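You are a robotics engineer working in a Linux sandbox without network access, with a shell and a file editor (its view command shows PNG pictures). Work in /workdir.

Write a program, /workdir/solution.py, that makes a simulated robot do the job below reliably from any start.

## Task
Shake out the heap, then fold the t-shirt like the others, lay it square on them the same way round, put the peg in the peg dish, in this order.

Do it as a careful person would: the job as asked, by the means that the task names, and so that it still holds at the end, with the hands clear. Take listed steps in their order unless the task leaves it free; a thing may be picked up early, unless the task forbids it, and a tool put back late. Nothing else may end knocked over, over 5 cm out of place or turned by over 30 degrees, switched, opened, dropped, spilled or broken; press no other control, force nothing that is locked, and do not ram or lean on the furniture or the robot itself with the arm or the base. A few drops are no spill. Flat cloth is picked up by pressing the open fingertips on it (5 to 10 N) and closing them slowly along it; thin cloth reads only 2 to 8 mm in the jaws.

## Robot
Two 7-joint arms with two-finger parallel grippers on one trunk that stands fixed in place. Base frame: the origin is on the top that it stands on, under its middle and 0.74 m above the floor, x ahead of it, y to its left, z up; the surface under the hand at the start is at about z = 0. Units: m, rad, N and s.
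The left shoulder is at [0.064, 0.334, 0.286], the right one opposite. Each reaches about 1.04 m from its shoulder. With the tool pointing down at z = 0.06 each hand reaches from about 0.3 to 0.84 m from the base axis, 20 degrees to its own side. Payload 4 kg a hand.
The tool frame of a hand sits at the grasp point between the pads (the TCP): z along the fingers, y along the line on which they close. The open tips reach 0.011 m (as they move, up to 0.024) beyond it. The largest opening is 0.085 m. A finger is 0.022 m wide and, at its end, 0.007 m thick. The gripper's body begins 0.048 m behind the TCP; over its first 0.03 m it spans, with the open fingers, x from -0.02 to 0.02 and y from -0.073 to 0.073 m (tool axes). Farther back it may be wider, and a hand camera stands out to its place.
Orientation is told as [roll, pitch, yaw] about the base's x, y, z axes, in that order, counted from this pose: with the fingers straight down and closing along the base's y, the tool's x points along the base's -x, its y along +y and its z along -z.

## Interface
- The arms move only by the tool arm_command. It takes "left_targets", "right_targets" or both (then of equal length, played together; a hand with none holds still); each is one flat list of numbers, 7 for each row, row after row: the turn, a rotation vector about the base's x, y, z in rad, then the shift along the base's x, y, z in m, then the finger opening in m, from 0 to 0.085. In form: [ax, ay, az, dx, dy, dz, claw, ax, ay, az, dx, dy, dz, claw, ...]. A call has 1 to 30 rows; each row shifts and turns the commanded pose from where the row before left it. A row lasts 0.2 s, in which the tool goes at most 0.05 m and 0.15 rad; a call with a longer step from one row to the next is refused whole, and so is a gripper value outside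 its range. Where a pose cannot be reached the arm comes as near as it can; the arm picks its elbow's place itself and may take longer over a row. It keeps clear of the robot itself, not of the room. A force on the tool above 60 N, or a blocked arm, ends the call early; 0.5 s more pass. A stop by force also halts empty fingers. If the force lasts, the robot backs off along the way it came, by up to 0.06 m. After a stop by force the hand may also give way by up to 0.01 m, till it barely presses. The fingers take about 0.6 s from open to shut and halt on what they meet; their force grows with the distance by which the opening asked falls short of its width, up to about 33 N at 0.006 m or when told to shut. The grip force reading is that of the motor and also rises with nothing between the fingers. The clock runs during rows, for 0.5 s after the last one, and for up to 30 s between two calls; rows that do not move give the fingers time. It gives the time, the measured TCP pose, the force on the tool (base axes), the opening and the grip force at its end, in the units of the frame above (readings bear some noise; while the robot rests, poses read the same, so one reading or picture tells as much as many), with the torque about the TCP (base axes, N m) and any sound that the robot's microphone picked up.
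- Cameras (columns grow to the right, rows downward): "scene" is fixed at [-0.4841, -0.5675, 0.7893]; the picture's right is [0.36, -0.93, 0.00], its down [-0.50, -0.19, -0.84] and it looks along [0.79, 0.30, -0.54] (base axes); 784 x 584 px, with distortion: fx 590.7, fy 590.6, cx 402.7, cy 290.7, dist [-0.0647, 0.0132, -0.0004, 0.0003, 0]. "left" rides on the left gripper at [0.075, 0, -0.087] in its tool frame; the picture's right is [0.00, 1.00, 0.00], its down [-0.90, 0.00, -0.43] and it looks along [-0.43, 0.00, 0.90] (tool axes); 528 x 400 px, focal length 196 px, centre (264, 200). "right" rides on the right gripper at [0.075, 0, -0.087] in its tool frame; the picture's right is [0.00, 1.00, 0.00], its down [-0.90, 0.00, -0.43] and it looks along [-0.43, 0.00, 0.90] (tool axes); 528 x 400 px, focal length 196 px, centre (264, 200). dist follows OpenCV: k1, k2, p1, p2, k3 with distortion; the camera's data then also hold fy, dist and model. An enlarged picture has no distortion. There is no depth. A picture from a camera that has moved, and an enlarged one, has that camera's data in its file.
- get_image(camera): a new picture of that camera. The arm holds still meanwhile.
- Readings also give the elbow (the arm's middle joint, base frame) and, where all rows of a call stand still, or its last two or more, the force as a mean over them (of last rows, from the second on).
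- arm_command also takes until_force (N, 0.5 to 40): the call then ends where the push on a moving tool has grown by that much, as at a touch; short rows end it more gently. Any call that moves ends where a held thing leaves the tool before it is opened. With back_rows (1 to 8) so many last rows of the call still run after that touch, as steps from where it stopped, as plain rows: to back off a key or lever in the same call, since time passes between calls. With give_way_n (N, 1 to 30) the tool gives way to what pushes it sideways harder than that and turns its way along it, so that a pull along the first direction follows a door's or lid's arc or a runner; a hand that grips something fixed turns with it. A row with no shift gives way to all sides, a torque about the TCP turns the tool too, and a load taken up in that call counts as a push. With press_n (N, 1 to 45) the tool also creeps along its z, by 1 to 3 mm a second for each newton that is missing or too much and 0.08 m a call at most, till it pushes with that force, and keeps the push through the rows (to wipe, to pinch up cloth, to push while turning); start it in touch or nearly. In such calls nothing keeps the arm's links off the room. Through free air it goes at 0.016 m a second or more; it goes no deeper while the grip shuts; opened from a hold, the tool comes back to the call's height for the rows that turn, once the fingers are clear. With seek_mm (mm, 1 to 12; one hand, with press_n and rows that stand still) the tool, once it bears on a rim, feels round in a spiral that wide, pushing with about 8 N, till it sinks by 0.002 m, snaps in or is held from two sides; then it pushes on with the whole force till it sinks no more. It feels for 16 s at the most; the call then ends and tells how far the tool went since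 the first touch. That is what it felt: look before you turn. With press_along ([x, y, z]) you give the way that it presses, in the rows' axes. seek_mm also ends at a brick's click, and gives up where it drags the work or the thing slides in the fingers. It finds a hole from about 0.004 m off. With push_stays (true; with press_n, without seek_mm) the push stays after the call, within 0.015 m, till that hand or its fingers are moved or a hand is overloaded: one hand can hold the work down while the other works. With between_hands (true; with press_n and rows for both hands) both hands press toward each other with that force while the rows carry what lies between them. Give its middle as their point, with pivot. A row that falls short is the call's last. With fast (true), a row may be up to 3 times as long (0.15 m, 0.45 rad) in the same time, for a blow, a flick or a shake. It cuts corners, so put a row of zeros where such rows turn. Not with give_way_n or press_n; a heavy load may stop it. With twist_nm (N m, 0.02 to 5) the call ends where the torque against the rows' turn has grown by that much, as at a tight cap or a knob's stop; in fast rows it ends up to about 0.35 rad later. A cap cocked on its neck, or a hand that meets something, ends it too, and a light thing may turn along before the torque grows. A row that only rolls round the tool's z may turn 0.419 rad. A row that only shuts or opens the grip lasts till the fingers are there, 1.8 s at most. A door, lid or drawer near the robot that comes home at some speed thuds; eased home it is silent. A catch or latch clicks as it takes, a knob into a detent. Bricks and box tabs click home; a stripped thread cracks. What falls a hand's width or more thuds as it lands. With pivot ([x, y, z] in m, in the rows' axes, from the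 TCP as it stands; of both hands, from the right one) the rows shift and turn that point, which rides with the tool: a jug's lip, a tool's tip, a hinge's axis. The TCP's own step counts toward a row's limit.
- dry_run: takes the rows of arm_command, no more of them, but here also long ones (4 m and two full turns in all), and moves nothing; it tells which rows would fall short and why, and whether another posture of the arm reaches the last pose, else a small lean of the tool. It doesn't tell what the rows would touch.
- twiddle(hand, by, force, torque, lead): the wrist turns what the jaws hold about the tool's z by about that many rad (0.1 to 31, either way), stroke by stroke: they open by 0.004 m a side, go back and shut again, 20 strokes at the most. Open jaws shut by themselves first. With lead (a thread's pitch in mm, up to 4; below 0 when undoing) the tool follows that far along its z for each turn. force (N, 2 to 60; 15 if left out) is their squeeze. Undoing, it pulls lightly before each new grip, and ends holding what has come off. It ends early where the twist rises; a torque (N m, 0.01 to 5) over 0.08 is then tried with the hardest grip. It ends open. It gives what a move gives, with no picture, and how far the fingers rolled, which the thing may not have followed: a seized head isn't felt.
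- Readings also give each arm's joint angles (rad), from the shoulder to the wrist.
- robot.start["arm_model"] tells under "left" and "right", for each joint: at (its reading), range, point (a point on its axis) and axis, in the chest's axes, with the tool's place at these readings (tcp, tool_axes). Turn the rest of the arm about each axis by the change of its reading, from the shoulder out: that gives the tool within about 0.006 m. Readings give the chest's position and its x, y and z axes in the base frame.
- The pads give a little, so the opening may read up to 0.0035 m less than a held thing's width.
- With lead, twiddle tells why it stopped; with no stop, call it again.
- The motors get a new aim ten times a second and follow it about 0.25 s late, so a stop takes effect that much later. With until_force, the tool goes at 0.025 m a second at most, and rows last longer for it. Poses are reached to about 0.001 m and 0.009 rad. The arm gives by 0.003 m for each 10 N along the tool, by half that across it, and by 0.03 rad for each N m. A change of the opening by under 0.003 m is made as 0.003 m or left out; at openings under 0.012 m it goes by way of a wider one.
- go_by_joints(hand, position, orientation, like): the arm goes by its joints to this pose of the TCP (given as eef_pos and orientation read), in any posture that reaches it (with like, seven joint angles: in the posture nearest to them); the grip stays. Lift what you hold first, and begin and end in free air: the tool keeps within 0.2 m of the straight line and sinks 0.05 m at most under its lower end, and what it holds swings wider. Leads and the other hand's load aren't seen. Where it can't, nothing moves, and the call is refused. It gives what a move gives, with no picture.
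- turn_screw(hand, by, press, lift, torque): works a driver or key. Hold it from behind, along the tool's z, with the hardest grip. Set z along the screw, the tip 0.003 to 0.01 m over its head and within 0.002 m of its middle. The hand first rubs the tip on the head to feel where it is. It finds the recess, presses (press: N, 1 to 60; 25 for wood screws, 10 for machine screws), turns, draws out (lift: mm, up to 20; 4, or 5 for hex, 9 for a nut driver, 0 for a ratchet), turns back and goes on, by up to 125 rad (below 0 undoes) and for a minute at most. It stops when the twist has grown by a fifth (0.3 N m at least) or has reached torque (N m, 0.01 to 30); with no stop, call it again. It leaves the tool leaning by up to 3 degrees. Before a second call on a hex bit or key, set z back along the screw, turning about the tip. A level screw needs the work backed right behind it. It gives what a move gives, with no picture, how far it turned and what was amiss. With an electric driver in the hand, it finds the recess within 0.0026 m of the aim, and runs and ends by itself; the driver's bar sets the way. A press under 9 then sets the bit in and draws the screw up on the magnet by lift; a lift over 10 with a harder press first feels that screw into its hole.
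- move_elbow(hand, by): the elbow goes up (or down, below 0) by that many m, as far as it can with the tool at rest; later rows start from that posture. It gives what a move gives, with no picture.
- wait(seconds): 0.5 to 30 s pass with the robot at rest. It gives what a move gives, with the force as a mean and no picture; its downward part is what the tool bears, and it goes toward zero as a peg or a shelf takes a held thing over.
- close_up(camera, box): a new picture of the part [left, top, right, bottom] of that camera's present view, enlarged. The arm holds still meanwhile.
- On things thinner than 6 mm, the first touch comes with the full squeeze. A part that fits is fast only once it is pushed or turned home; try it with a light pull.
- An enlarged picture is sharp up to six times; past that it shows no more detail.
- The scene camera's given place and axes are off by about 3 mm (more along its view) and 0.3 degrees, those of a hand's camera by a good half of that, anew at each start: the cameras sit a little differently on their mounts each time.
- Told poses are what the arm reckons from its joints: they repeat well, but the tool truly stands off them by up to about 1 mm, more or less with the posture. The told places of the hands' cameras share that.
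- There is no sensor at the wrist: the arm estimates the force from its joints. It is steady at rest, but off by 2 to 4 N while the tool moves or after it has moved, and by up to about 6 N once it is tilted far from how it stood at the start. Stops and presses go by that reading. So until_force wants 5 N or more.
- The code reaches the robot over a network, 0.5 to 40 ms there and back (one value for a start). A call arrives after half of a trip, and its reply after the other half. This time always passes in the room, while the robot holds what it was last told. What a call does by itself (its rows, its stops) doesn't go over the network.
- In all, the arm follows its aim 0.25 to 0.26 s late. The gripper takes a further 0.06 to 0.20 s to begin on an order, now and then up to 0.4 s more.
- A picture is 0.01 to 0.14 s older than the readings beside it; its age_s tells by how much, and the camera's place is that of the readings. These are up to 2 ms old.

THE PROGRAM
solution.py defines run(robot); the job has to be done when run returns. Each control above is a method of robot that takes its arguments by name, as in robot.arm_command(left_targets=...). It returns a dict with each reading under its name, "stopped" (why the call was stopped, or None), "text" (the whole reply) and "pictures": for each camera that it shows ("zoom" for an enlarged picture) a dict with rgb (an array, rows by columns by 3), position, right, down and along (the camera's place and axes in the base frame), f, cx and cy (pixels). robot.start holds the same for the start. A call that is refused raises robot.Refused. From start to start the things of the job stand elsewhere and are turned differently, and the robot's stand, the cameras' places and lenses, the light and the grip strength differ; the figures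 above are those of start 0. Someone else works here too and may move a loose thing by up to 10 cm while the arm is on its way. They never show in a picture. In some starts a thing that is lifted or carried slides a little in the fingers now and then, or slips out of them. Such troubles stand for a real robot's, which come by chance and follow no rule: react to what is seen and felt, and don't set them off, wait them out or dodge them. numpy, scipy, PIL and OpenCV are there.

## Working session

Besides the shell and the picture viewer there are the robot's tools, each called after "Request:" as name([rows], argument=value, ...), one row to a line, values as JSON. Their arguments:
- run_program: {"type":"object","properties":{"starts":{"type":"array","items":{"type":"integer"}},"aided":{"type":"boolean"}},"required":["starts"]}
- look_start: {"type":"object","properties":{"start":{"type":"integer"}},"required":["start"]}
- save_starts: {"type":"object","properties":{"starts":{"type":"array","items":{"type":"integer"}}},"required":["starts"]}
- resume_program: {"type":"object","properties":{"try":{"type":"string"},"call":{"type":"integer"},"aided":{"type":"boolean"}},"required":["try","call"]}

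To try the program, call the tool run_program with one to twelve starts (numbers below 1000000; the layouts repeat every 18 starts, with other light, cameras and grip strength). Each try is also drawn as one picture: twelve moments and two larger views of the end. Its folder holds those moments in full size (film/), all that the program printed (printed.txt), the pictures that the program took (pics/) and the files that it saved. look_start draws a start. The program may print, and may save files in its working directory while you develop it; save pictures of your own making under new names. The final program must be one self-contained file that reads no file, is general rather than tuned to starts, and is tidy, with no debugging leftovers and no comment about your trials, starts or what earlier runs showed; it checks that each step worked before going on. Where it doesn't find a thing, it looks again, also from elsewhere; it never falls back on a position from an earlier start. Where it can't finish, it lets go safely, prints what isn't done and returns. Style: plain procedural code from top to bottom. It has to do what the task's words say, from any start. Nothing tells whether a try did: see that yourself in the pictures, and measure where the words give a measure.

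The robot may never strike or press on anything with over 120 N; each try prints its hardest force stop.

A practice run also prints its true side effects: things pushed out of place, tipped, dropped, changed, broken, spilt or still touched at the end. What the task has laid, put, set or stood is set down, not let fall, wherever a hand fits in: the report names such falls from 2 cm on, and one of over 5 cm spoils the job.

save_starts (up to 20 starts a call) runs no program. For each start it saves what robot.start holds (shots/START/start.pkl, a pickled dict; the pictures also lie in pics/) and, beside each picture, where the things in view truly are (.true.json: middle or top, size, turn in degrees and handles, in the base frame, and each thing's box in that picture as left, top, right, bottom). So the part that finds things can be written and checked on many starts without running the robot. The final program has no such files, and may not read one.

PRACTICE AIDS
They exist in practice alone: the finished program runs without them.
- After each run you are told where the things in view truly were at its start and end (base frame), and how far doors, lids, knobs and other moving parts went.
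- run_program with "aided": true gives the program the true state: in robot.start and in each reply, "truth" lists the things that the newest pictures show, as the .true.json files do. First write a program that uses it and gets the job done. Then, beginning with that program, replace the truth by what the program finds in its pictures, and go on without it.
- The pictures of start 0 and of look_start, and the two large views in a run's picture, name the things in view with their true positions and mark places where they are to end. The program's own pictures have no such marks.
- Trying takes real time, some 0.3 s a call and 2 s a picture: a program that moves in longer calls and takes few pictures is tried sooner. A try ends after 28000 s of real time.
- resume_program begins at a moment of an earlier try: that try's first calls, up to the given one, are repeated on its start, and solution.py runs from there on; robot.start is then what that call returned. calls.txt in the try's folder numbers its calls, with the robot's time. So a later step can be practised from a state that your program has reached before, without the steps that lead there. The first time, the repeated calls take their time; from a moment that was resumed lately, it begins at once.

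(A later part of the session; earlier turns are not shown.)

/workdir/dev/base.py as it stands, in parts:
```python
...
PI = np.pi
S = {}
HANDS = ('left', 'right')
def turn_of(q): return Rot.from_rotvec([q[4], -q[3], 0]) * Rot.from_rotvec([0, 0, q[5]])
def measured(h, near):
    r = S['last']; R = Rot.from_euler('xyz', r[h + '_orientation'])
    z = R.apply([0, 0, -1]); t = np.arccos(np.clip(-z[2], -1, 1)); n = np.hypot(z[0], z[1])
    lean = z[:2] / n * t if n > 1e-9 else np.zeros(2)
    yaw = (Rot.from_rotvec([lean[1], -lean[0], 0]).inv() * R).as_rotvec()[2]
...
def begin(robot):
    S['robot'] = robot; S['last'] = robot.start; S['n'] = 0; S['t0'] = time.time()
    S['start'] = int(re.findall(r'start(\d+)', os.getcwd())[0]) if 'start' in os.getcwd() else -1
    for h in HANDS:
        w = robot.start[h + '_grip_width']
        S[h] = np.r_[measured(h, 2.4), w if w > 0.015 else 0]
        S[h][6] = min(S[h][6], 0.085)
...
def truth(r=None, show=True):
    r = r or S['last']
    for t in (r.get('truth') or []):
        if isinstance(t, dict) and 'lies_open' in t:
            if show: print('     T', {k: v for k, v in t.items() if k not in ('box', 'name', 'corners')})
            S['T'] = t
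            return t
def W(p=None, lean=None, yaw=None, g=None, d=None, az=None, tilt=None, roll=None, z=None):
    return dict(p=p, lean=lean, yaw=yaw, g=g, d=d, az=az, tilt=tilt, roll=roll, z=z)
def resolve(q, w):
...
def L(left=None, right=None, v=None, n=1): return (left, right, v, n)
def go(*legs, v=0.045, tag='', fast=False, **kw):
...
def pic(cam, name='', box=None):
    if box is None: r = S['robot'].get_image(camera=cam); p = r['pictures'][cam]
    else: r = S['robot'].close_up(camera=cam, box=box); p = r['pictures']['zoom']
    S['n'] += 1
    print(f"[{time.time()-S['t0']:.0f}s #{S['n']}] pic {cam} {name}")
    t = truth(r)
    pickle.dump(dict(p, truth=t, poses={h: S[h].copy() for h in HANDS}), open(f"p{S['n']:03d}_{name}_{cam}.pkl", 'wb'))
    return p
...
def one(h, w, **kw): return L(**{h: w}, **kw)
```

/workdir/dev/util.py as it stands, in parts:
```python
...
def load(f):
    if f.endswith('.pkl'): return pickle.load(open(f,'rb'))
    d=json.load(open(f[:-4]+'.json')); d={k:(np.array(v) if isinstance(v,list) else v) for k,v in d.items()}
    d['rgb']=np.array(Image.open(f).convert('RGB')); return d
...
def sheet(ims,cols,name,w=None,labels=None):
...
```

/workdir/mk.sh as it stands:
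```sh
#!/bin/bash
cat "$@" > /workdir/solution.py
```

Request:
run_program(starts=[6,12,0,1], aided=true)

```text
start 6: the program ran to its end; ended at 28 s after 23 calls; force stops 0; side effects: work shirt is still touched; picture: runs/004_start6/film.png
truly, at the start (base frame, m): blue work t-shirt middle [0.181, -0.065, 0.041], its own corners (two of the hem, then the upper outer ends) [[0.276, -0.053, 0.009], [0.173, -0.087, 0.001], [0.268, 0.042, 0.008], [0.256, -0.129, 0.001]], the middle of its top edge [0.076, -0.031, 0.004], 12% lying open; peg middle [0.458, -0.476, 0.009], turned 65.0 degrees; peg dish top [0.519, -0.608, 0.004], turned -118.0 degrees; peg dish middle [0.519, -0.608, 0.015], turned -118.0 degrees; folded work t-shirt middle [0.167, -0.575, 0.033], turned -92.0 degrees; folded work t-shirt middle [0.182, -0.576, 0.013], turned -94.0 degrees; shirt tray middle [0.173, -0.574, 0.013], turned -93.0 degrees
truly, at the end (base frame, m): blue work t-shirt middle [0.435, -0.286, 0.031], its own corners (two of the hem, then the upper outer ends) [[0.495, -0.304, 0.012], [0.461, -0.322, 0.043], [0.483, -0.093, 0.001], [0.461, -0.184, 0.007]], the middle of its top edge [0.404, -0.109, 0.003], 19% lying open; peg middle [0.458, -0.476, 0.009], turned 65.0 degrees; peg dish top [0.519, -0.608, 0.004], turned -118.0 degrees; peg dish middle [0.519, -0.608, 0.015], turned -118.0 degrees; folded work t-shirt middle [0.167, -0.575, 0.033], turned -92.0 degrees; folded work t-shirt middle [0.182, -0.576, 0.013], turned -94.0 degrees; shirt tray middle [0.173, -0.574, 0.013], turned -93.0 degrees
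, [0.511, -0.097, 0.849], [0.514, -0.161, 0.569], [0.475, -0.207, 0.608]], 'lies_open': 0.08, 'neck': [0.451, -0.151, 0.572]}
[153s t=19.0 #14] wait stop=None 
     l [ 0.221  0.16   0.45   0.453 -0.648  2.179] F=[0.6, 0.8, -0.7] w=0.0851 f=0.1 q=[0.894, -0.761, 0.127, 2.082, -0.059, 1.038, 0.208] 
     r [ 0.42  -0.15   0.919  1.356  0.785  3.665] F=[-1.4, -5.6, -1.5] w=0.0119 f=37.1 q=[0.681, -0.297, 0.145, 1.033, 0.028, 0.836, 0.023]
[154s #15] pic left rest
     T {'centre': [0.461, -0.143, 0.777], 'top_z': 0.97, 'own_corners': [[0.52, -0.196, 0.765], [0.511, -0.097, 0.849], [0.514, -0.162, 0.569], [0.475, -0.207, 0.608]], 'lies_open': 0.08, 'neck': [0.451, -0.151, 0.572]}
[164s t=20.2 #16] view stop=None 
     l [ 0.22   0.16   0.6    0.902 -1.276  2.188] F=[0.5, -0.8, -1.2] w=0.0851 f=0.1 q=[0.867, -1.063, 0.168, 2.265, -0.414, 0.428, 0.527]
[166s #17] pic left v2
     T {'centre': [0.461, -0.143, 0.777], 'top_z': 0.97, 'own_corners': [[0.52, -0.196, 0.765], [0.511, -0.097, 0.849], [0.513, -0.161, 0.569], [0.475, -0.207, 0.608]], 'lies_open': 0.08, 'neck': [0.45, -0.151, 0.572]}
[191s t=22.8 #18] over stop=None 
     l [ 0.199  0.251  0.5    0.402 -0.344  2.439] F=[1.3, -2.1, 0.4] w=0.0851 f=0.0 q=[0.55, -0.686, 0.099, 1.737, -0.063, 1.574, 0.229] 
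     r [0.42  0.049 0.401 0.996 0.978 3.922] F=[-2.7, -3.3, -2.1] w=0.0115 f=36.1 q=[0.51, 0.086, -0.363, 2.416, -0.143, -0.757, 0.122]
[237s t=26.3 #19] lay stop=None 
     r [ 0.42  -0.4    0.101  0.351  0.011  3.145] F=[-0.7, -0.9, -0.7] w=0.0112 f=34.0 q=[0.061, 0.361, 0.44, 2.41, 1.799, -0.281, -1.524]
[257s t=27.8 #20] view stop=None 
     l [ 0.4   -0.001  0.42   0.199 -0.167  2.443] F=[0.7, 0.7, -1.8] w=0.0851 f=0.1 q=[0.574, 0.208, -0.276, 1.304, 0.094, 1.381, -0.145]
[258s #21] pic left laid
     T {'centre': [0.435, -0.286, 0.031], 'top_z': 0.119, 'own_corners': [[0.495, -0.304, 0.012], [0.461, -0.322, 0.043], [0.483, -0.093, 0.001], [0.461, -0.184, 0.007]], 'lies_open': 0.19, 'neck': [0.404, -0.109, 0.003]}
[260s #22] pic scene laid
     T {'centre': [0.435, -0.286, 0.031], 'top_z': 0.119, 'own_corners': [[0.495, -0.304, 0.012], [0.461, -0.322, 0.043], [0.483, -0.093, 0.001], [0.461, -0.184, 0.007]], 'lies_open': 0.19, 'neck': [0.404, -0.109, 0.003]}
[261s #23] pic right laid
     T {'centre': [0.435, -0.286, 0.031], 'top_z': 0.119, 'own_corners': [[0.495, -0.304, 0.012], [0.461, -0.322, 0.043], [0.483, -0.093, 0.001], [0.461, -0.184, 0.007]], 'lies_open': 0.19, 'neck': [0.404, -0.109, 0.003]}

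start 12: the program ran to its end; ended at 26 s after 23 calls; force stops 0; side effects: none; picture: runs/004_start12/film.png
truly, at the start (base frame, m): blue work t-shirt middle [0.081, -0.165, 0.041], its own corners (two of the hem, then the upper outer ends) [[0.176, -0.153, 0.009], [0.073, -0.187, 0.001], [0.168, -0.058, 0.008], [0.156, -0.229, 0.001]], the middle of its top edge [-0.025, -0.131, 0.004], 12% lying open; peg middle [0.38, -0.563, 0.009], turned -100.0 degrees; peg dish top [0.41, -0.684, 0.004], turned -106.0 degrees; peg dish middle [0.41, -0.684, 0.015], turned -106.0 degrees; laundry tote middle [0.415, 0.355, 0.423], turned -87.0 degrees
truly, at the end (base frame, m): blue work t-shirt middle [0.081, -0.165, 0.041], its own corners (two of the hem, then the upper outer ends) [[0.176, -0.153, 0.009], [0.073, -0.187, 0.001], [0.168, -0.058, 0.008], [0.156, -0.229, 0.001]], the middle of its top edge [-0.025, -0.131, 0.004], 12% lying open; peg middle [0.38, -0.563, 0.009], turned -100.0 degrees; peg dish top [0.41, -0.684, 0.004], turned -106.0 degrees; laundry tote middle [0.415, 0.355, 0.423], turned -87.0 degrees
it stop=None 
     l [ 0.22   0.16   0.449  0.45  -0.637  2.175] F=[-2.6, -1.2, 1.9] w=0.0852 f=0.1 q=[0.922, -0.754, 0.126, 2.075, -0.033, 1.049, 0.178] 
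     r [ 0.42  -0.151  0.92   1.357  0.778  3.665] F=[-2.7, 0.0, 1.8] w=0.0 f=14.3 q=[0.611, -0.295, 0.119, 1.035, -0.031, 0.833, 0.059]
[23s #15] pic left rest
     T {'centre': [0.081, -0.165, 0.041], 'top_z': 0.132, 'own_corners': [[0.176, -0.153, 0.009], [0.073, -0.187, 0.001], [0.168, -0.058, 0.008], [0.156, -0.229, 0.001]], 'lies_open': 0.12, 'neck': [-0.025, -0.131, 0.004]}
[24s t=17.9 #16] view stop=None 
     l [ 0.221  0.16   0.6    0.894 -1.287  2.182] F=[-2.7, -1.5, -0.1] w=0.0852 f=0.0 q=[0.871, -1.063, 0.178, 2.269, -0.438, 0.428, 0.559]
[25s #17] pic left v2
     T {'centre': [0.081, -0.165, 0.041], 'top_z': 0.132, 'own_corners': [[0.176, -0.153, 0.009], [0.073, -0.187, 0.001], [0.168, -0.058, 0.008], [0.156, -0.229, 0.001]], 'lies_open': 0.12, 'neck': [-0.025, -0.131, 0.004]}
[28s t=20.3 #18] over stop=None 
     l [ 0.204  0.233  0.521  0.507 -0.528  2.394] F=[-2.1, -1.8, 1.3] w=0.0852 f=0.0 q=[0.728, -0.789, 0.131, 1.792, -0.044, 1.414, 0.138] 
     r [0.42  0.003 0.956 1.079 0.947 3.864] F=[-2.3, 0.6, 1.5] w=0.0 f=14.5 q=[0.778, 0.241, -0.047, 0.03, 0.105, 1.436, -0.014]
     !! right hand out of reach, approached as far as the arm can row 4 (row 4: joint 4 at its end (1 is at the shoulder); short by 0.008 m and 0.017 rad)
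[33s t=24.3 #19] lay stop=None 
     r [ 0.42  -0.402  0.47   0.351 -0.002  3.142] F=[-0.9, -0.1, 0.0] w=0.0 f=14.5 q=[0.195, -0.131, 0.391, 1.51, -0.017, 1.41, 0.199]
[35s t=25.8 #20] view stop=None 
     l [ 0.4   -0.001  0.418  0.193 -0.167  2.442] F=[0.2, -0.5, 0.2] w=0.0852 f=0.1 q=[0.721, 0.201, -0.079, 1.309, 0.038, 1.379, -0.099]
[36s #21] pic left laid
     T {'centre': [0.081, -0.165, 0.041], 'top_z': 0.132, 'own_corners': [[0.176, -0.153, 0.009], [0.073, -0.187, 0.001], [0.168, -0.058, 0.008], [0.156, -0.229, 0.001]], 'lies_open': 0.12, 'neck': [-0.025, -0.131, 0.004]}
[37s #22] pic scene laid
     T {'centre': [0.081, -0.165, 0.041], 'top_z': 0.132, 'own_corners': [[0.176, -0.153, 0.009], [0.073, -0.187, 0.001], [0.168, -0.058, 0.008], [0.156, -0.229, 0.001]], 'lies_open': 0.12, 'neck': [-0.025, -0.131, 0.004]}
[38s #23] pic right laid
     T {'centre': [0.081, -0.165, 0.041], 'top_z': 0.132, 'own_corners': [[0.176, -0.153, 0.009], [0.073, -0.187, 0.001], [0.168, -0.058, 0.008], [0.156, -0.229, 0.001]], 'lies_open': 0.12, 'neck': [-0.025, -0.131, 0.004]}

start 0: the program ran to its end; ended at 28 s after 23 calls; force stops 0; side effects: work shirt is still touched; picture: runs/004_start0/film.png
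truly, at the start (base frame, m): blue work t-shirt middle [0.169, -0.135, 0.041], its own corners (two of the hem, then the upper outer ends) [[0.074, -0.147, 0.009], [0.177, -0.113, 0.001], [0.082, -0.242, 0.008], [0.095, -0.071, 0.001]], the middle of its top edge [0.275, -0.169, 0.004], 12% lying open; peg middle [0.498, -0.551, 0.009], turned 123.0 degrees; peg dish top [0.485, -0.714, 0.004], turned -112.0 degrees; peg dish middle [0.485, -0.714, 0.015], turned -112.0 degrees; laundry tote middle [0.517, 0.355, 0.423], turned -95.0 degrees; folded work t-shirt middle [0.164, -0.662, 0.033], turned -92.0 degrees; folded work t-shirt middle [0.178, -0.662, 0.013], turned -93.0 degrees; shirt tray middle [0.169, -0.661, 0.013], turned -92.0 degrees
truly, at the end (base frame, m): blue work t-shirt middle [0.441, -0.244, 0.031], its own corners (two of the hem, then the upper outer ends) [[0.375, -0.145, 0.009], [0.447, -0.16, 0.001], [0.545, -0.108, 0.009], [0.394, -0.081, 0.003]], the middle of its top edge [0.517, -0.101, 0.037], 19% lying open; peg middle [0.498, -0.551, 0.009], turned 123.0 degrees; peg dish top [0.485, -0.714, 0.004], turned -112.0 degrees; peg dish middle [0.485, -0.714, 0.015], turned -112.0 degrees; folded work t-shirt middle [0.178, -0.662, 0.013], turned -93.0 degrees; shirt tray middle [0.169, -0.661, 0.013], turned -92.0 degrees; folded work t-shirt middle [0.164, -0.662, 0.033], turned -92.0 degrees; laundry tote middle [0.517, 0.355, 0.423], turned -95.0 degrees
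7, 0.635], [0.467, -0.158, 0.628], [0.545, -0.147, 0.606], [0.43, -0.107, 0.579]], 'lies_open': 0.09, 'neck': [0.503, -0.056, 0.663]}
[116s t=17.5 #14] wait stop=None 
     l [ 0.22   0.16   0.449  0.449 -0.635  2.177] F=[2.5, -4.5, 1.0] w=0.0852 f=0.0 q=[0.867, -0.75, 0.119, 2.075, -0.075, 1.051, 0.229] 
     r [ 0.421 -0.15   0.918  1.353  0.788  3.668] F=[2.2, -2.3, -2.8] w=0.0067 f=15.6 q=[0.506, -0.293, 0.093, 1.044, -0.148, 0.827, 0.126]
[117s #15] pic left rest
     T {'centre': [0.46, -0.13, 0.76], 'top_z': 0.954, 'own_corners': [[0.407, -0.127, 0.635], [0.467, -0.158, 0.628], [0.545, -0.147, 0.606], [0.43, -0.107, 0.579]], 'lies_open': 0.09, 'neck': [0.503, -0.056, 0.663]}
[126s t=18.7 #16] view stop=None 
     l [ 0.22   0.16   0.601  0.895 -1.294  2.179] F=[5.3, -6.9, 1.0] w=0.0852 f=0.0 q=[0.853, -1.061, 0.185, 2.274, -0.503, 0.429, 0.625]
[127s #17] pic left v2
     T {'centre': [0.459, -0.13, 0.76], 'top_z': 0.954, 'own_corners': [[0.407, -0.127, 0.635], [0.466, -0.157, 0.628], [0.545, -0.146, 0.606], [0.43, -0.106, 0.579]], 'lies_open': 0.09, 'neck': [0.502, -0.056, 0.664]}
[152s t=22.2 #18] over stop=None 
     l [ 0.2    0.251  0.5    0.405 -0.331  2.448] F=[0.6, -2.5, 1.5] w=0.0852 f=0.1 q=[0.469, -0.679, 0.087, 1.733, -0.093, 1.581, 0.281] 
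     r [0.419 0.05  0.393 0.995 0.989 3.927] F=[1.6, -0.5, -2.6] w=0.0067 f=15.3 q=[0.709, 0.103, -0.154, 2.442, -0.112, -0.808, 0.084]
[196s t=26.8 #19] lay stop=None 
     r [ 0.42  -0.399  0.1    0.353  0.003  3.144] F=[-0.1, 1.4, -0.1] w=0.0065 f=14.8 q=[-0.152, 0.347, 0.148, 2.407, 1.89, -0.157, -1.632]
[210s t=28.1 #20] view stop=None 
     l [ 0.4   -0.001  0.419  0.196 -0.166  2.44 ] F=[2.2, -0.5, -0.9] w=0.0852 f=0.0 q=[0.511, 0.218, -0.36, 1.299, 0.117, 1.386, -0.161]
[212s #21] pic left laid
     T {'centre': [0.441, -0.244, 0.031], 'top_z': 0.11, 'own_corners': [[0.375, -0.145, 0.009], [0.447, -0.16, 0.001], [0.545, -0.108, 0.009], [0.394, -0.081, 0.003]], 'lies_open': 0.19, 'neck': [0.517, -0.101, 0.037]}
[214s #22] pic scene laid
     T {'centre': [0.441, -0.244, 0.031], 'top_z': 0.11, 'own_corners': [[0.375, -0.145, 0.009], [0.447, -0.16, 0.001], [0.545, -0.108, 0.009], [0.394, -0.081, 0.003]], 'lies_open': 0.19, 'neck': [0.517, -0.101, 0.037]}
[215s #23] pic right laid
     T {'centre': [0.441, -0.244, 0.031], 'top_z': 0.11, 'own_corners': [[0.375, -0.145, 0.009], [0.447, -0.16, 0.001], [0.545, -0.108, 0.009], [0.394, -0.081, 0.003]], 'lies_open': 0.19, 'neck': [0.517, -0.101, 0.037]}

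start 1: the program ran to its end; ended at 29 s after 23 calls; force stops 0; side effects: work shirt is still touched; picture: runs/004_start1/film.png
truly, at the start (base frame, m): blue work t-shirt middle [0.169, -0.035, 0.041], its own corners (two of the hem, then the upper outer ends) [[0.074, -0.047, 0.009], [0.177, -0.013, 0.001], [0.082, -0.142, 0.008], [0.094, 0.029, 0.001]], the middle of its top edge [0.275, -0.069, 0.004], 12% lying open; peg middle [0.437, -0.465, 0.009], turned -126.0 degrees; peg dish top [0.523, -0.579, 0.004], turned -96.0 degrees; peg dish middle [0.523, -0.579, 0.015], turned -96.0 degrees; folded work t-shirt middle [0.165, -0.577, 0.033], turned -91.0 degrees; folded work t-shirt middle [0.18, -0.575, 0.013], turned -92.0 degrees; shirt tray middle [0.171, -0.575, 0.013], turned -91.0 degrees
truly, at the end (base frame, m): blue work t-shirt middle [0.444, -0.246, 0.032], its own corners (two of the hem, then the upper outer ends) [[0.398, -0.145, 0.004], [0.481, -0.143, 0.002], [0.546, -0.097, 0.02], [0.423, -0.069, 0.005]], the middle of its top edge [0.418, -0.107, 0.04], 18% lying open; peg middle [0.437, -0.465, 0.009], turned -126.0 degrees; peg dish top [0.523, -0.579, 0.004], turned -96.0 degrees; peg dish middle [0.523, -0.579, 0.015], turned -96.0 degrees; folded work t-shirt middle [0.165, -0.577, 0.033], turned -91.0 degrees; folded work t-shirt middle [0.18, -0.575, 0.013], turned -92.0 degrees; shirt tray middle [0.171, -0.575, 0.013], turned -91.0 degrees
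 -0.146, 0.63], [0.478, -0.154, 0.62], [0.553, -0.131, 0.612], [0.443, -0.115, 0.574]], 'lies_open': 0.08, 'neck': [0.484, -0.031, 0.667]}
[131s t=19.2 #14] wait stop=None 
     l [ 0.22   0.159  0.45   0.453 -0.639  2.179] F=[-1.6, 1.1, -0.3] w=0.0853 f=0.1 q=[0.92, -0.757, 0.12, 2.075, -0.031, 1.045, 0.169] 
     r [ 0.42  -0.151  0.919  1.356  0.79   3.67 ] F=[-3.4, 0.4, 0.0] w=0.0064 f=33.9 q=[0.162, -0.286, -0.024, 1.038, -0.454, 0.871, 0.298]
[133s #15] pic left rest
     T {'centre': [0.458, -0.128, 0.761], 'top_z': 0.955, 'own_corners': [[0.422, -0.146, 0.63], [0.478, -0.154, 0.62], [0.553, -0.131, 0.612], [0.443, -0.115, 0.574]], 'lies_open': 0.08, 'neck': [0.484, -0.031, 0.667]}
[143s t=20.6 #16] view stop=None 
     l [ 0.22   0.161  0.6    0.896 -1.282  2.181] F=[-0.9, -0.1, -2.0] w=0.0853 f=0.2 q=[0.983, -1.079, 0.136, 2.264, -0.103, 0.396, 0.216]
[144s #17] pic left v2
     T {'centre': [0.458, -0.128, 0.762], 'top_z': 0.955, 'own_corners': [[0.422, -0.146, 0.63], [0.478, -0.154, 0.62], [0.553, -0.13, 0.612], [0.443, -0.115, 0.574]], 'lies_open': 0.08, 'neck': [0.484, -0.03, 0.667]}
[170s t=23.9 #18] over stop=None 
     l [ 0.2    0.249  0.501  0.402 -0.341  2.447] F=[-1.3, 0.2, -0.6] w=0.0853 f=0.0 q=[0.745, -0.693, 0.098, 1.733, 0.038, 1.573, 0.052] 
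     r [0.42  0.049 0.397 0.995 0.982 3.919] F=[-2.6, -0.2, -0.9] w=0.0064 f=33.9 q=[1.168, 0.075, 0.342, 2.442, -0.061, -0.77, 0.009]
[207s t=27.5 #19] lay stop=None 
     r [ 0.42  -0.4    0.1    0.351  0.013  3.148] F=[-0.3, 3.4, 0.4] w=0.006 f=32.9 q=[0.007, 0.358, 0.37, 2.41, 1.81, -0.253, -1.532]
[221s t=29.0 #20] view stop=None 
     l [ 0.4    0.     0.419  0.197 -0.164  2.44 ] F=[0.1, 2.0, 0.6] w=0.0853 f=0.0 q=[0.75, 0.195, -0.042, 1.312, 0.033, 1.377, -0.091]
[223s #21] pic left laid
     T {'centre': [0.444, -0.246, 0.032], 'top_z': 0.111, 'own_corners': [[0.398, -0.145, 0.004], [0.481, -0.143, 0.002], [0.546, -0.097, 0.02], [0.423, -0.069, 0.005]], 'lies_open': 0.18, 'neck': [0.418, -0.107, 0.04]}
[225s #22] pic scene laid
     T {'centre': [0.444, -0.246, 0.032], 'top_z': 0.111, 'own_corners': [[0.398, -0.145, 0.004], [0.481, -0.143, 0.002], [0.546, -0.097, 0.02], [0.423, -0.069, 0.005]], 'lies_open': 0.18, 'neck': [0.418, -0.107, 0.04]}
[227s #23] pic right laid
     T {'centre': [0.444, -0.246, 0.032], 'top_z': 0.111, 'own_corners': [[0.398, -0.145, 0.004], [0.481, -0.143, 0.002], [0.546, -0.097, 0.02], [0.423, -0.069, 0.005]], 'lies_open': 0.18, 'neck': [0.418, -0.107, 0.04]}
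```

```bash
cd /workdir; ls -ld --time-style=full-iso runs/*/solution.py runs/*/film.png; cat runs/*4_start6/printed.txt
```

```text
-rw-r--r-- 1 agent agent  984974 1970-01-01 00:00:00.000000000 +0000 runs/003_start6/film.png
-rw-r--r-- 1 agent agent    3374 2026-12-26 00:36:18.356616137 +0000 runs/003_start6/solution.py
-rw-r--r-- 1 agent agent 1123570 1970-01-01 00:00:00.000000000 +0000 runs/004_start0/film.png
-rw-r--r-- 1 agent agent    6303 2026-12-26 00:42:07.443850514 +0000 runs/004_start0/solution.py
-rw-r--r-- 1 agent agent 1107545 1970-01-01 00:00:00.000000000 +0000 runs/004_start1/film.png
-rw-r--r-- 1 agent agent    6303 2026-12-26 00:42:06.532734622 +0000 runs/004_start1/solution.py
-rw-r--r-- 1 agent agent  975160 1970-01-01 00:00:00.000000000 +0000 runs/004_start12/film.png
-rw-r--r-- 1 agent agent    6303 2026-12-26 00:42:11.493763801 +0000 runs/004_start12/solution.py
-rw-r--r-- 1 agent agent 1210361 1970-01-01 00:00:00.000000000 +0000 runs/004_start6/film.png
-rw-r--r-- 1 agent agent    6303 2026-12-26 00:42:08.647263775 +0000 runs/004_start6/solution.py
     T {'centre': [0.181, -0.065, 0.041], 'top_z': 0.132, 'own_corners': [[0.276, -0.053, 0.009], [0.173, -0.087, 0.001], [0.268, 0.042, 0.008], [0.256, -0.129, 0.001]], 'lies_open': 0.12, 'neck': [0.076, -0.031, 0.004]}
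[3s t=3.5 #1] turn stop=None 
     l [ 0.3    0.08   0.42  -0.001  0.004  2.301] F=[0.1, 0.6, -0.2] w=0.0851 f=0.0 q=[1.107, 0.075, 0.339, 1.421, -0.023, 1.655, 0.07] 
     r [ 0.299 -0.3    0.3    0.001 -0.002  3.602] F=[0.1, -1.0, -0.8] w=0.0851 f=0.1 q=[0.403, -0.154, 0.237, 2.019, 0.04, 1.271, 0.283]
[4s t=5.0 #2] over stop=None 
     l [ 0.221  0.16   0.45   0.453 -0.648  2.179] F=[0.9, 0.5, -1.0] w=0.0851 f=0.1 q=[0.894, -0.761, 0.127, 2.084, -0.059, 1.037, 0.206] 
     r [ 0.191 -0.065  0.17  -0.002 -0.005  4.002] F=[0.4, -1.2, 1.2] w=0.0851 f=0.1 q=[0.853, 0.19, -0.293, 2.166, 0.075, 0.799, -0.335]
[37s t=8.4 #3] grab stop=None 
     r [ 0.191 -0.065  0.09  -0.002  0.001  3.997] F=[-0.8, -0.3, -1.1] w=0.0123 f=39.4 q=[0.916, 0.382, -0.239, 2.292, 0.188, 0.485, -0.45]
[74s t=11.1 #4] lift stop=None 
     r [ 0.421 -0.15   0.92   1.356  0.783  3.665] F=[-1.1, -2.6, -2.7] w=0.0119 f=37.3 q=[0.705, -0.293, 0.157, 1.025, 0.044, 0.841, 0.016]
[75s #5] pic left hang
     T {'centre': [0.474, -0.139, 0.783], 'top_z': 0.973, 'own_corners': [[0.553, -0.178, 0.786], [0.508, -0.094, 0.85], [0.529, -0.136, 0.582], [0.533, -0.181, 0.622]], 'lies_open': 0.08, 'neck': [0.456, -0.158, 0.574]}
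[76s #6] pic scene hang
     T {'centre': [0.474, -0.139, 0.783], 'top_z': 0.973, 'own_corners': [[0.553, -0.178, 0.786], [0.508, -0.094, 0.85], [0.529, -0.136, 0.582], [0.533, -0.181, 0.622]], 'lies_open': 0.08, 'neck': [0.456, -0.158, 0.574]}
[123s t=15.9 #7] shake stop=None 
     r [ 0.42  -0.15   0.919  1.356  0.785  3.665] F=[-1.9, -5.8, -1.7] w=0.0119 f=37.3 q=[0.681, -0.297, 0.143, 1.033, 0.028, 0.834, 0.021]
[124s #8] pic left shaken
     T {'centre': [0.461, -0.142, 0.777], 'top_z': 0.97, 'own_corners': [[0.52, -0.189, 0.764], [0.511, -0.096, 0.849], [0.515, -0.161, 0.569], [0.474, -0.207, 0.608]], 'lies_open': 0.08, 'neck': [0.451, -0.151, 0.572]}
[125s #9] pic scene shaken
     T {'centre': [0.461, -0.142, 0.777], 'top_z': 0.97, 'own_corners': [[0.52, -0.189, 0.764], [0.511, -0.096, 0.849], [0.515, -0.161, 0.569], [0.474, -0.207, 0.608]], 'lies_open': 0.08, 'neck': [0.451, -0.151, 0.572]}
[134s t=16.9 #10] wait stop=None 
     l [ 0.221  0.16   0.45   0.453 -0.648  2.179] F=[0.7, 0.8, -0.7] w=0.0851 f=0.1 q=[0.894, -0.761, 0.127, 2.082, -0.059, 1.038, 0.208] 
     r [ 0.42  -0.15   0.919  1.356  0.785  3.665] F=[-1.4, -5.5, -1.8] w=0.0119 f=36.4 q=[0.681, -0.297, 0.145, 1.033, 0.028, 0.836, 0.023]
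[135s #11] pic left rest
     T {'centre': [0.461, -0.143, 0.777], 'top_z': 0.97, 'own_corners': [[0.521, -0.199, 0.766], [0.511, -0.097, 0.849], [0.514, -0.161, 0.569], [0.475, -0.207, 0.608]], 'lies_open': 0.08, 'neck': [0.451, -0.151, 0.572]}
[143s t=18.0 #12] wait stop=None 
     l [ 0.221  0.16   0.45   0.453 -0.648  2.179] F=[0.7, 0.7, -0.7] w=0.0851 f=0.1 q=[0.894, -0.761, 0.127, 2.082, -0.059, 1.038, 0.208] 
     r [ 0.42  -0.15   0.919  1.356  0.785  3.665] F=[-1.2, -5.7, -1.5] w=0.0119 f=37.0 q=[0.681, -0.297, 0.145, 1.033, 0.028, 0.836, 0.023]
[144s #13] pic left rest
     T {'centre': [0.461, -0.143, 0.777], 'top_z': 0.97, 'own_corners': [[0.52, -0.196, 0.765], [0.511, -0.097, 0.849], [0.514, -0.161, 0.569], [0.475, -0.207, 0.608]], 'lies_open': 0.08, 'neck': [0.451, -0.151, 0.572]}
[153s t=19.0 #14] wait stop=None 
     l [ 0.221  0.16   0.45   0.453 -0.648  2.179] F=[0.6, 0.8, -0.7] w=0.0851 f=0.1 q=[0.894, -0.761, 0.127, 2.082, -0.059, 1.038, 0.208] 
     r [ 0.42  -0.15   0.919  1.356  0.785  3.665] F=[-1.4, -5.6, -1.5] w=0.0119 f=37.1 q=[0.681, -0.297, 0.145, 1.033, 0.028, 0.836, 0.023]
[154s #15] pic left rest
     T {'centre': [0.461, -0.143, 0.777], 'top_z': 0.97, 'own_corners': [[0.52, -0.196, 0.765], [0.511, -0.097, 0.849], [0.514, -0.162, 0.569], [0.475, -0.207, 0.608]], 'lies_open': 0.08, 'neck': [0.451, -0.151, 0.572]}
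[164s t=20.2 #16] view stop=None 
     l [ 0.22   0.16   0.6    0.902 -1.276  2.188] F=[0.5, -0.8, -1.2] w=0.0851 f=0.1 q=[0.867, -1.063, 0.168, 2.265, -0.414, 0.428, 0.527]
[166s #17] pic left v2
     T {'centre': [0.461, -0.143, 0.777], 'top_z': 0.97, 'own_corners': [[0.52, -0.196, 0.765], [0.511, -0.097, 0.849], [0.513, -0.161, 0.569], [0.475, -0.207, 0.608]], 'lies_open': 0.08, 'neck': [0.45, -0.151, 0.572]}
[191s t=22.8 #18] over stop=None 
     l [ 0.199  0.251  0.5    0.402 -0.344  2.439] F=[1.3, -2.1, 0.4] w=0.0851 f=0.0 q=[0.55, -0.686, 0.099, 1.737, -0.063, 1.574, 0.229] 
     r [0.42  0.049 0.401 0.996 0.978 3.922] F=[-2.7, -3.3, -2.1] w=0.0115 f=36.1 q=[0.51, 0.086, -0.363, 2.416, -0.143, -0.757, 0.122]
[237s t=26.3 #19] lay stop=None 
     r [ 0.42  -0.4    0.101  0.351  0.011  3.145] F=[-0.7, -0.9, -0.7] w=0.0112 f=34.0 q=[0.061, 0.361, 0.44, 2.41, 1.799, -0.281, -1.524]
[257s t=27.8 #20] view stop=None 
     l [ 0.4   -0.001  0.42   0.199 -0.167  2.443] F=[0.7, 0.7, -1.8] w=0.0851 f=0.1 q=[0.574, 0.208, -0.276, 1.304, 0.094, 1.381, -0.145]
[258s #21] pic left laid
     T {'centre': [0.435, -0.286, 0.031], 'top_z': 0.119, 'own_corners': [[0.495, -0.304, 0.012], [0.461, -0.322, 0.043], [0.483, -0.093, 0.001], [0.461, -0.184, 0.007]], 'lies_open': 0.19, 'neck': [0.404, -0.109, 0.003]}
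[260s #22] pic scene laid
     T {'centre': [0.435, -0.286, 0.031], 'top_z': 0.119, 'own_corners': [[0.495, -0.304, 0.012], [0.461, -0.322, 0.043], [0.483, -0.093, 0.001], [0.461, -0.184, 0.007]], 'lies_open': 0.19, 'neck': [0.404, -0.109, 0.003]}
[261s #23] pic right laid
     T {'centre': [0.435, -0.286, 0.031], 'top_z': 0.119, 'own_corners': [[0.495, -0.304, 0.012], [0.461, -0.322, 0.043], [0.483, -0.093, 0.001], [0.461, -0.184, 0.007]], 'lies_open': 0.19, 'neck': [0.404, -0.109, 0.003]}
```

```bash
cd /workdir/dev; python3 -c "
from util import *
ims=[];lab=[]
for s in (6,0,1):
    for f in sorted(glob.glob(f'../runs/004_start{s}/p0*_left.pkl')):
        if 'rest' in f or 'hang' in f: continue
        ims.append(load(f)['rgb']);lab.append(f[8:])
sheet(ims,3,'../v/m.png',labels=lab)
"; head -12 ../runs/004_start12/printed.txt | cut -c1-250
```

```text
     T {'centre': [0.081, -0.165, 0.041], 'top_z': 0.132, 'own_corners': [[0.176, -0.153, 0.009], [0.073, -0.187, 0.001], [0.168, -0.058, 0.008], [0.156, -0.229, 0.001]], 'lies_open': 0.12, 'neck': [-0.025, -0.131, 0.004]}
[3s t=3.4 #1] turn stop=None 
     l [ 0.299  0.08   0.421  0.005 -0.005  2.306] F=[-0.9, 0.3, -0.4] w=0.0852 f=0.0 q=[1.213, 0.066, 0.45, 1.433, -0.03, 1.642, 0.07] 
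     r [ 0.3   -0.3    0.299 -0.002 -0.001  3.602] F=[-0.3, -0.9, 0.0] w=0.0852 f=0.1 q=[0.871, -0.195, 0.62, 2.028, 0.119, 1.276, 0.166]
[4s t=4.7 #2] over stop=None 
     l [ 0.22   0.16   0.449  0.45  -0.637  2.175] F=[-3.0, -1.3, 2.2] w=0.0852 f=0.0 q=[0.918, -0.757, 0.124, 2.077, -0.033, 1.047, 0.178] 
     r [ 0.091 -0.166  0.171  0.007 -0.006  3.998] F=[0.2, -1.0, 0.6] w=0.0852 f=0.0 q=[1.199, -0.124, -0.164, 2.48, -0.017, 0.787, -0.494]
[6s t=6.1 #3] grab stop=None 
     r [ 0.092 -0.165  0.147 -0.002  0.001  3.995] F=[-1.0, -0.5, 0.9] w=0.0852 f=0.0 q=[0.833, -0.049, -0.506, 2.531, -0.042, 0.653, -0.452]
     !! right hand out of reach, approached as far as the arm can row 1 (row 1: joint 4 at its end (1 is at the shoulder); short by 0.019 m and 0.0 rad)
[10s t=8.9 #4] lift stop=None 
     r [ 0.419 -0.15   0.92   1.351  0.776  3.668] F=[-1.3, 1.4, 0.7] w=0.0 f=14.7 q=[0.625, -0.29, 0.127, 1.018, -0.024, 0.853, 0.056]
```

View /workdir/v/m.png

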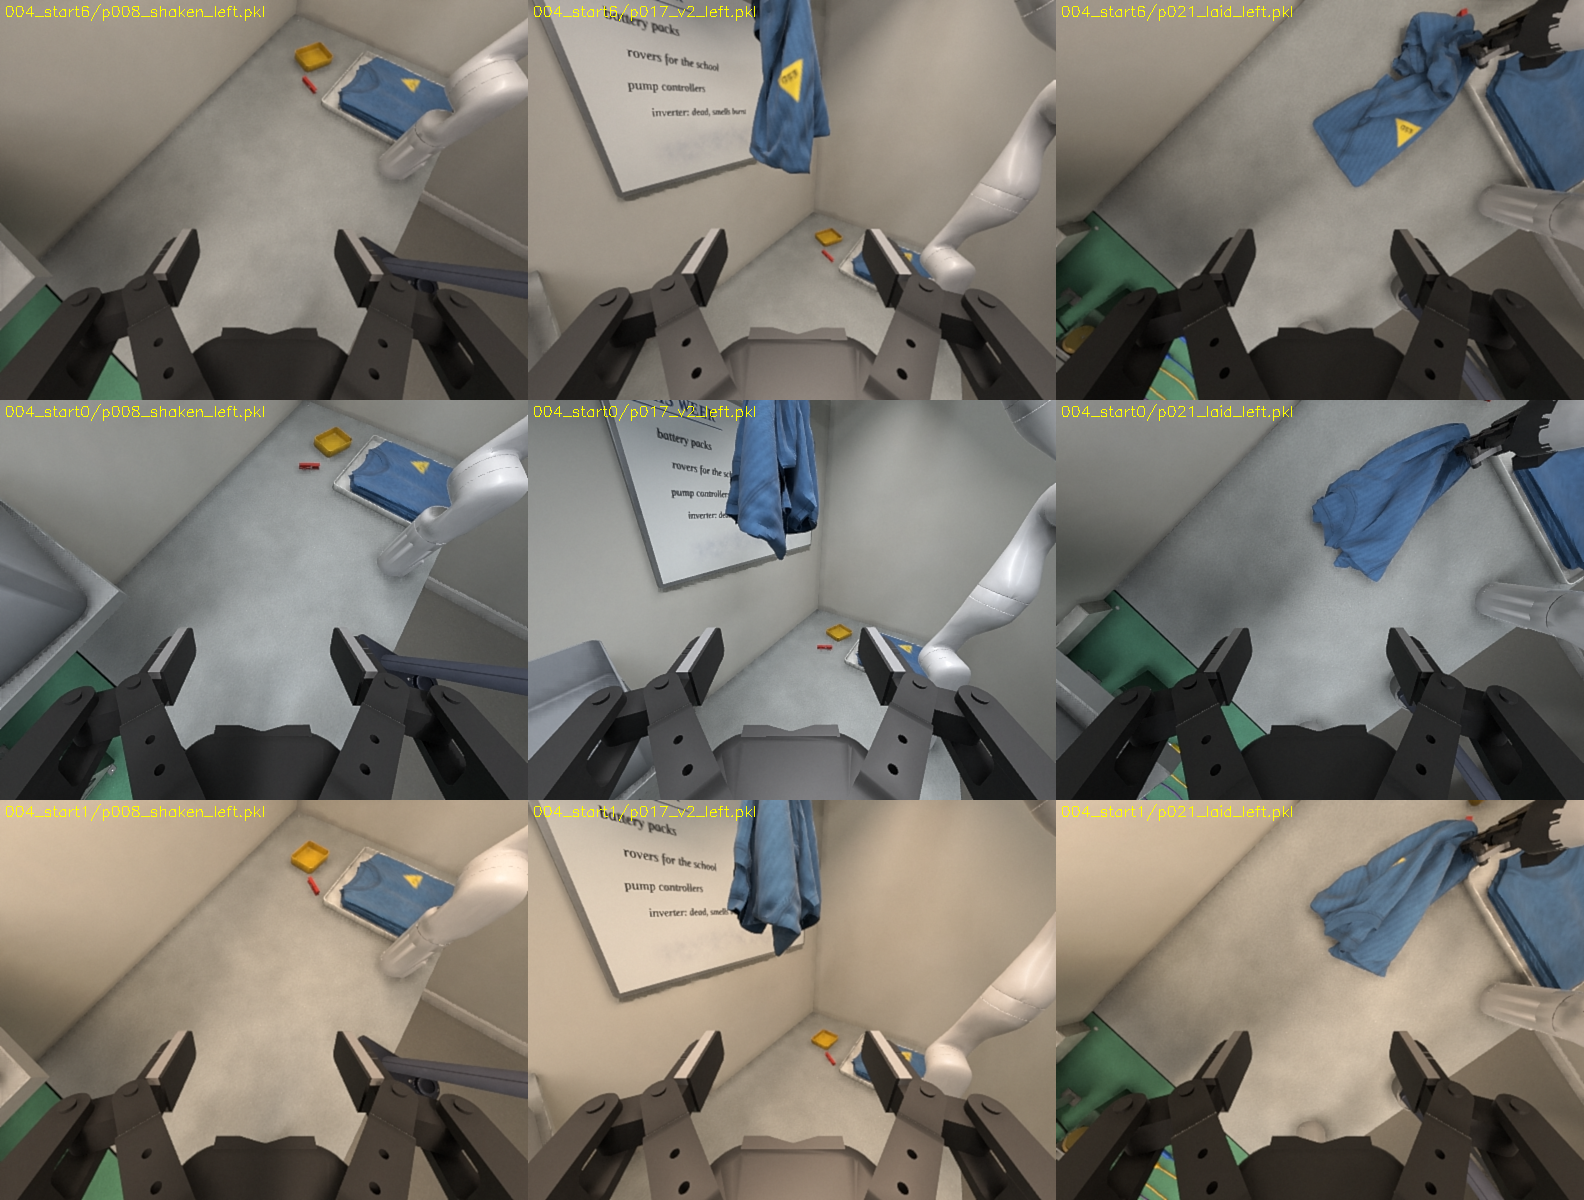

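View /workdir/runs/004_start6/film.png

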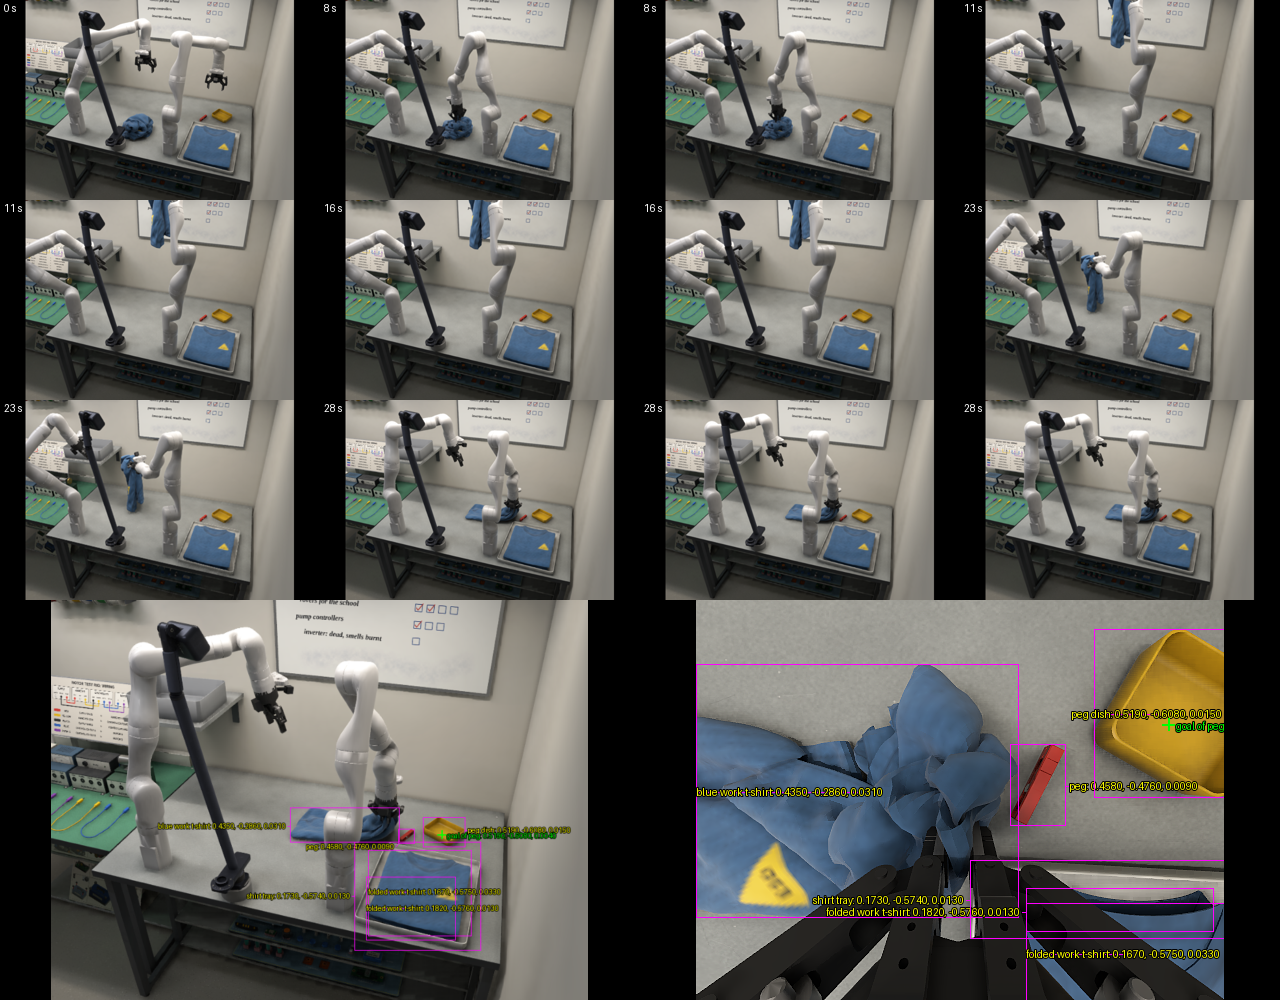

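```bash
cd /workdir; python3 - <<'EOF'
s=open('dev/base.py').read()
s=s.replace("HANDS = ('left', 'right')\n","HANDS = ('left', 'right')\nBASE = {'left': np.array([0.06, 0.33]), 'right': np.array([0.06, -0.33])}\ndef print(*a):\n    with open('log.txt', 'a') as f: f.write(' '.join(str(x) for x in a) + '\\n')\n")
s+='''
def azim(h, p): return np.degrees(np.arctan2(p[1] - BASE[h][1], p[0] - BASE[h][0]))
def natural_tilt(h, p, j6=0.7):
    best = None
    r = np.hypot(*(np.array(p[:2]) - BASE[h]))
    for t in np.arange(-40, 130, 2.0):
        wr, wz = r - 0.31 * np.sin(np.radians(t)), p[2] + 0.31 * np.cos(np.radians(t)) - 0.286
        d = np.hypot(wr, wz)
        if d < 0.265 or d > 0.725: continue
        fore = np.arctan2(wr, wz) + np.arccos((d * d + 0.3143 ** 2 - 0.4208 ** 2) / (2 * d * 0.3143))
        e = abs(PI - np.radians(t) - fore - j6)
        if best is None or e < best[0]: best = (e, t)
    return best[1] if best else 90
def nat(h, p, j6=0.7, daz=0, **kw): return W(p, az=azim(h, p) + daz, tilt=natural_tilt(h, p, j6), **kw)
def axis_of(q): return turn_of(q).apply([0, 0, -1])
def other(h): return 'left' if h == 'right' else 'right'
def both(h, wh, wo, **kw): return L(**{h: wh, other(h): wo}, **kw)
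def shut(h, n=4): return [one(h, W(d=[0, 0, 0.0003], g=0)), one(h, W(d=[0, 0, 0.0012]), n=n)]
'''
open('dev/base.py','w').write(s)
EOF
cat > dev/e3.py <<'EOF'
def air_grab(h, p, tag=''):
    p = np.array(p) + [0, 0, 0.02]
    w = nat(h, p, 0.45, g=0.085); q = resolve(S[h], w); a = axis_of(q)
    back = p - 0.12 * np.r_[a[:2] / np.linalg.norm(a[:2]), 0.1]
    go(one(h, dict(w, p=back)), v=0.1, fast=True, tag='pre' + tag)
    pic(h, 'pre')
    go(one(h, W(p + 0.005 * a), v=0.03), *shut(h), tag='grab' + tag)
def hand_over(h, z=1.05):
    s = 1 if h == 'left' else -1; o = other(h)
    d = np.linalg.norm(S[h][:3] - S[o][:3]); d = min(d * 0.8, 0.4)
    go(both(h, nat(h, [0.42, -0.1 + s * d * 0.5, 0.8]), nat(o, [0.42, -0.1 - s * d * 0.5, 0.8])), v=0.07, fast=True, tag='level')
    pic('scene', 'level')
    go(one(o, W(d=[0, 0, 0.001], g=0.085)), one(o, W(d=[0, 0, 0.001]), n=2),
       both(h, nat(h, [0.42, -0.05, z], 1.0), nat(o, [0.25, -s * 0.25, 0.6], 0.5)), v=0.08, fast=True, tag='over')
def run(robot):
    begin(robot)
    T = truth(); c = np.array(T['centre'])
    var = S['start'] // 18
    go(L(W([0.30, 0.08, 0.42], yaw=2.3), W([0.3, -0.3, 0.3], yaw=3.6)), v=0.1, fast=True, tag='turn')
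    r = np.hypot(*(c[:2] - BASE['right']))
    go(L(nat('left', [0.22, 0.18, 0.6], 0.5), W([c[0] + 0.01, c[1], 0.19], az=azim('right', c), tilt=-max(0, np.degrees((0.27 - r) / 0.31)))), v=0.1, fast=True, tag='over')
    go(L(None, W(z=0.1)), *shut('right'), tag='grab')
    go(L(None, W([0.33, -0.15, 0.45], az=30, tilt=20)), L(None, nat('right', [0.42, -0.1, 1.0], 1.0)), v=0.09, fast=True, tag='lift')
    pic('left', 'hang')
    C = np.array(S['T']['own_corners'])
    k = [np.argmin(C[:, 2]), np.argmin(C[:2, 2]), 2 + np.argmin(C[2:, 2])][var]
    air_grab('left', C[k])
    hand_over('left')
    pic('right', 'hang'); pic('scene', 'hang')
    C = np.array(S['T']['own_corners'])
    k2 = [np.argmin(C[:, 2]), k ^ 1, k ^ 1][var]
    print('corners', k, k2)
    air_grab('right', C[k2])
    d = np.linalg.norm(S['left'][:3] - S['right'][:3])
    print('dist', d)
    go(L(nat('left', [0.25, -0.1 + d * 0.45, 0.8], 1.0, daz=-20), nat('right', [0.25, -0.1 - d * 0.45, 0.8], 1.0, daz=20)), v=0.07, fast=True, tag='level')
    pic('scene', 'level')
    go(L(W(d=[0, 0.08, 0]), W(d=[0, -0.08, 0])), until_force=6, tag='stretch')
    pic('scene', 'stretched')
    yl, yr = S['left'][1], S['right'][1]
    low = 0.8 - min(p[2] for p in S['T']['own_corners'])
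    go(L(nat('left', [0.22, yl, low - 0.03], 1.2), nat('right', [0.22, yr, low - 0.03], 1.2)), L(W([0.26, yl, 0.25], az=0, tilt=20), W([0.26, yr, 0.25], az=0, tilt=0)),
       L(W([0.6, yl, 0.04], az=0, tilt=50), W([0.6, yr, 0.04], az=0, tilt=50)), tag='lay')
    go(L(W(d=[0, 0, 0.001], g=0.05), W(d=[0, 0, 0.001], g=0.05)), L(W(d=[0, 0, 0.001]), W(d=[0, 0, 0.001]), n=2), L(W(d=[-0.1, 0, 0.1]), W(d=[-0.1, 0, 0.1])), tag='open')
    go(L(W([0.25, 0.1, 0.25], az=-40, tilt=0, g=0.085), W([0.4, -0.2, 0.4], az=0, tilt=10, g=0.085)), L(W([0.2, 0.2, 0.5], az=-40, tilt=30), W([0.4, -0.1, 0.55], az=0, tilt=20)), v=0.1, fast=True, tag='view')
    pic('right', 'laid'); pic('left', 'laid'); pic('scene', 'laid')
EOF
./mk.sh dev/base.py dev/e3.py
```

```text
(no output)
```

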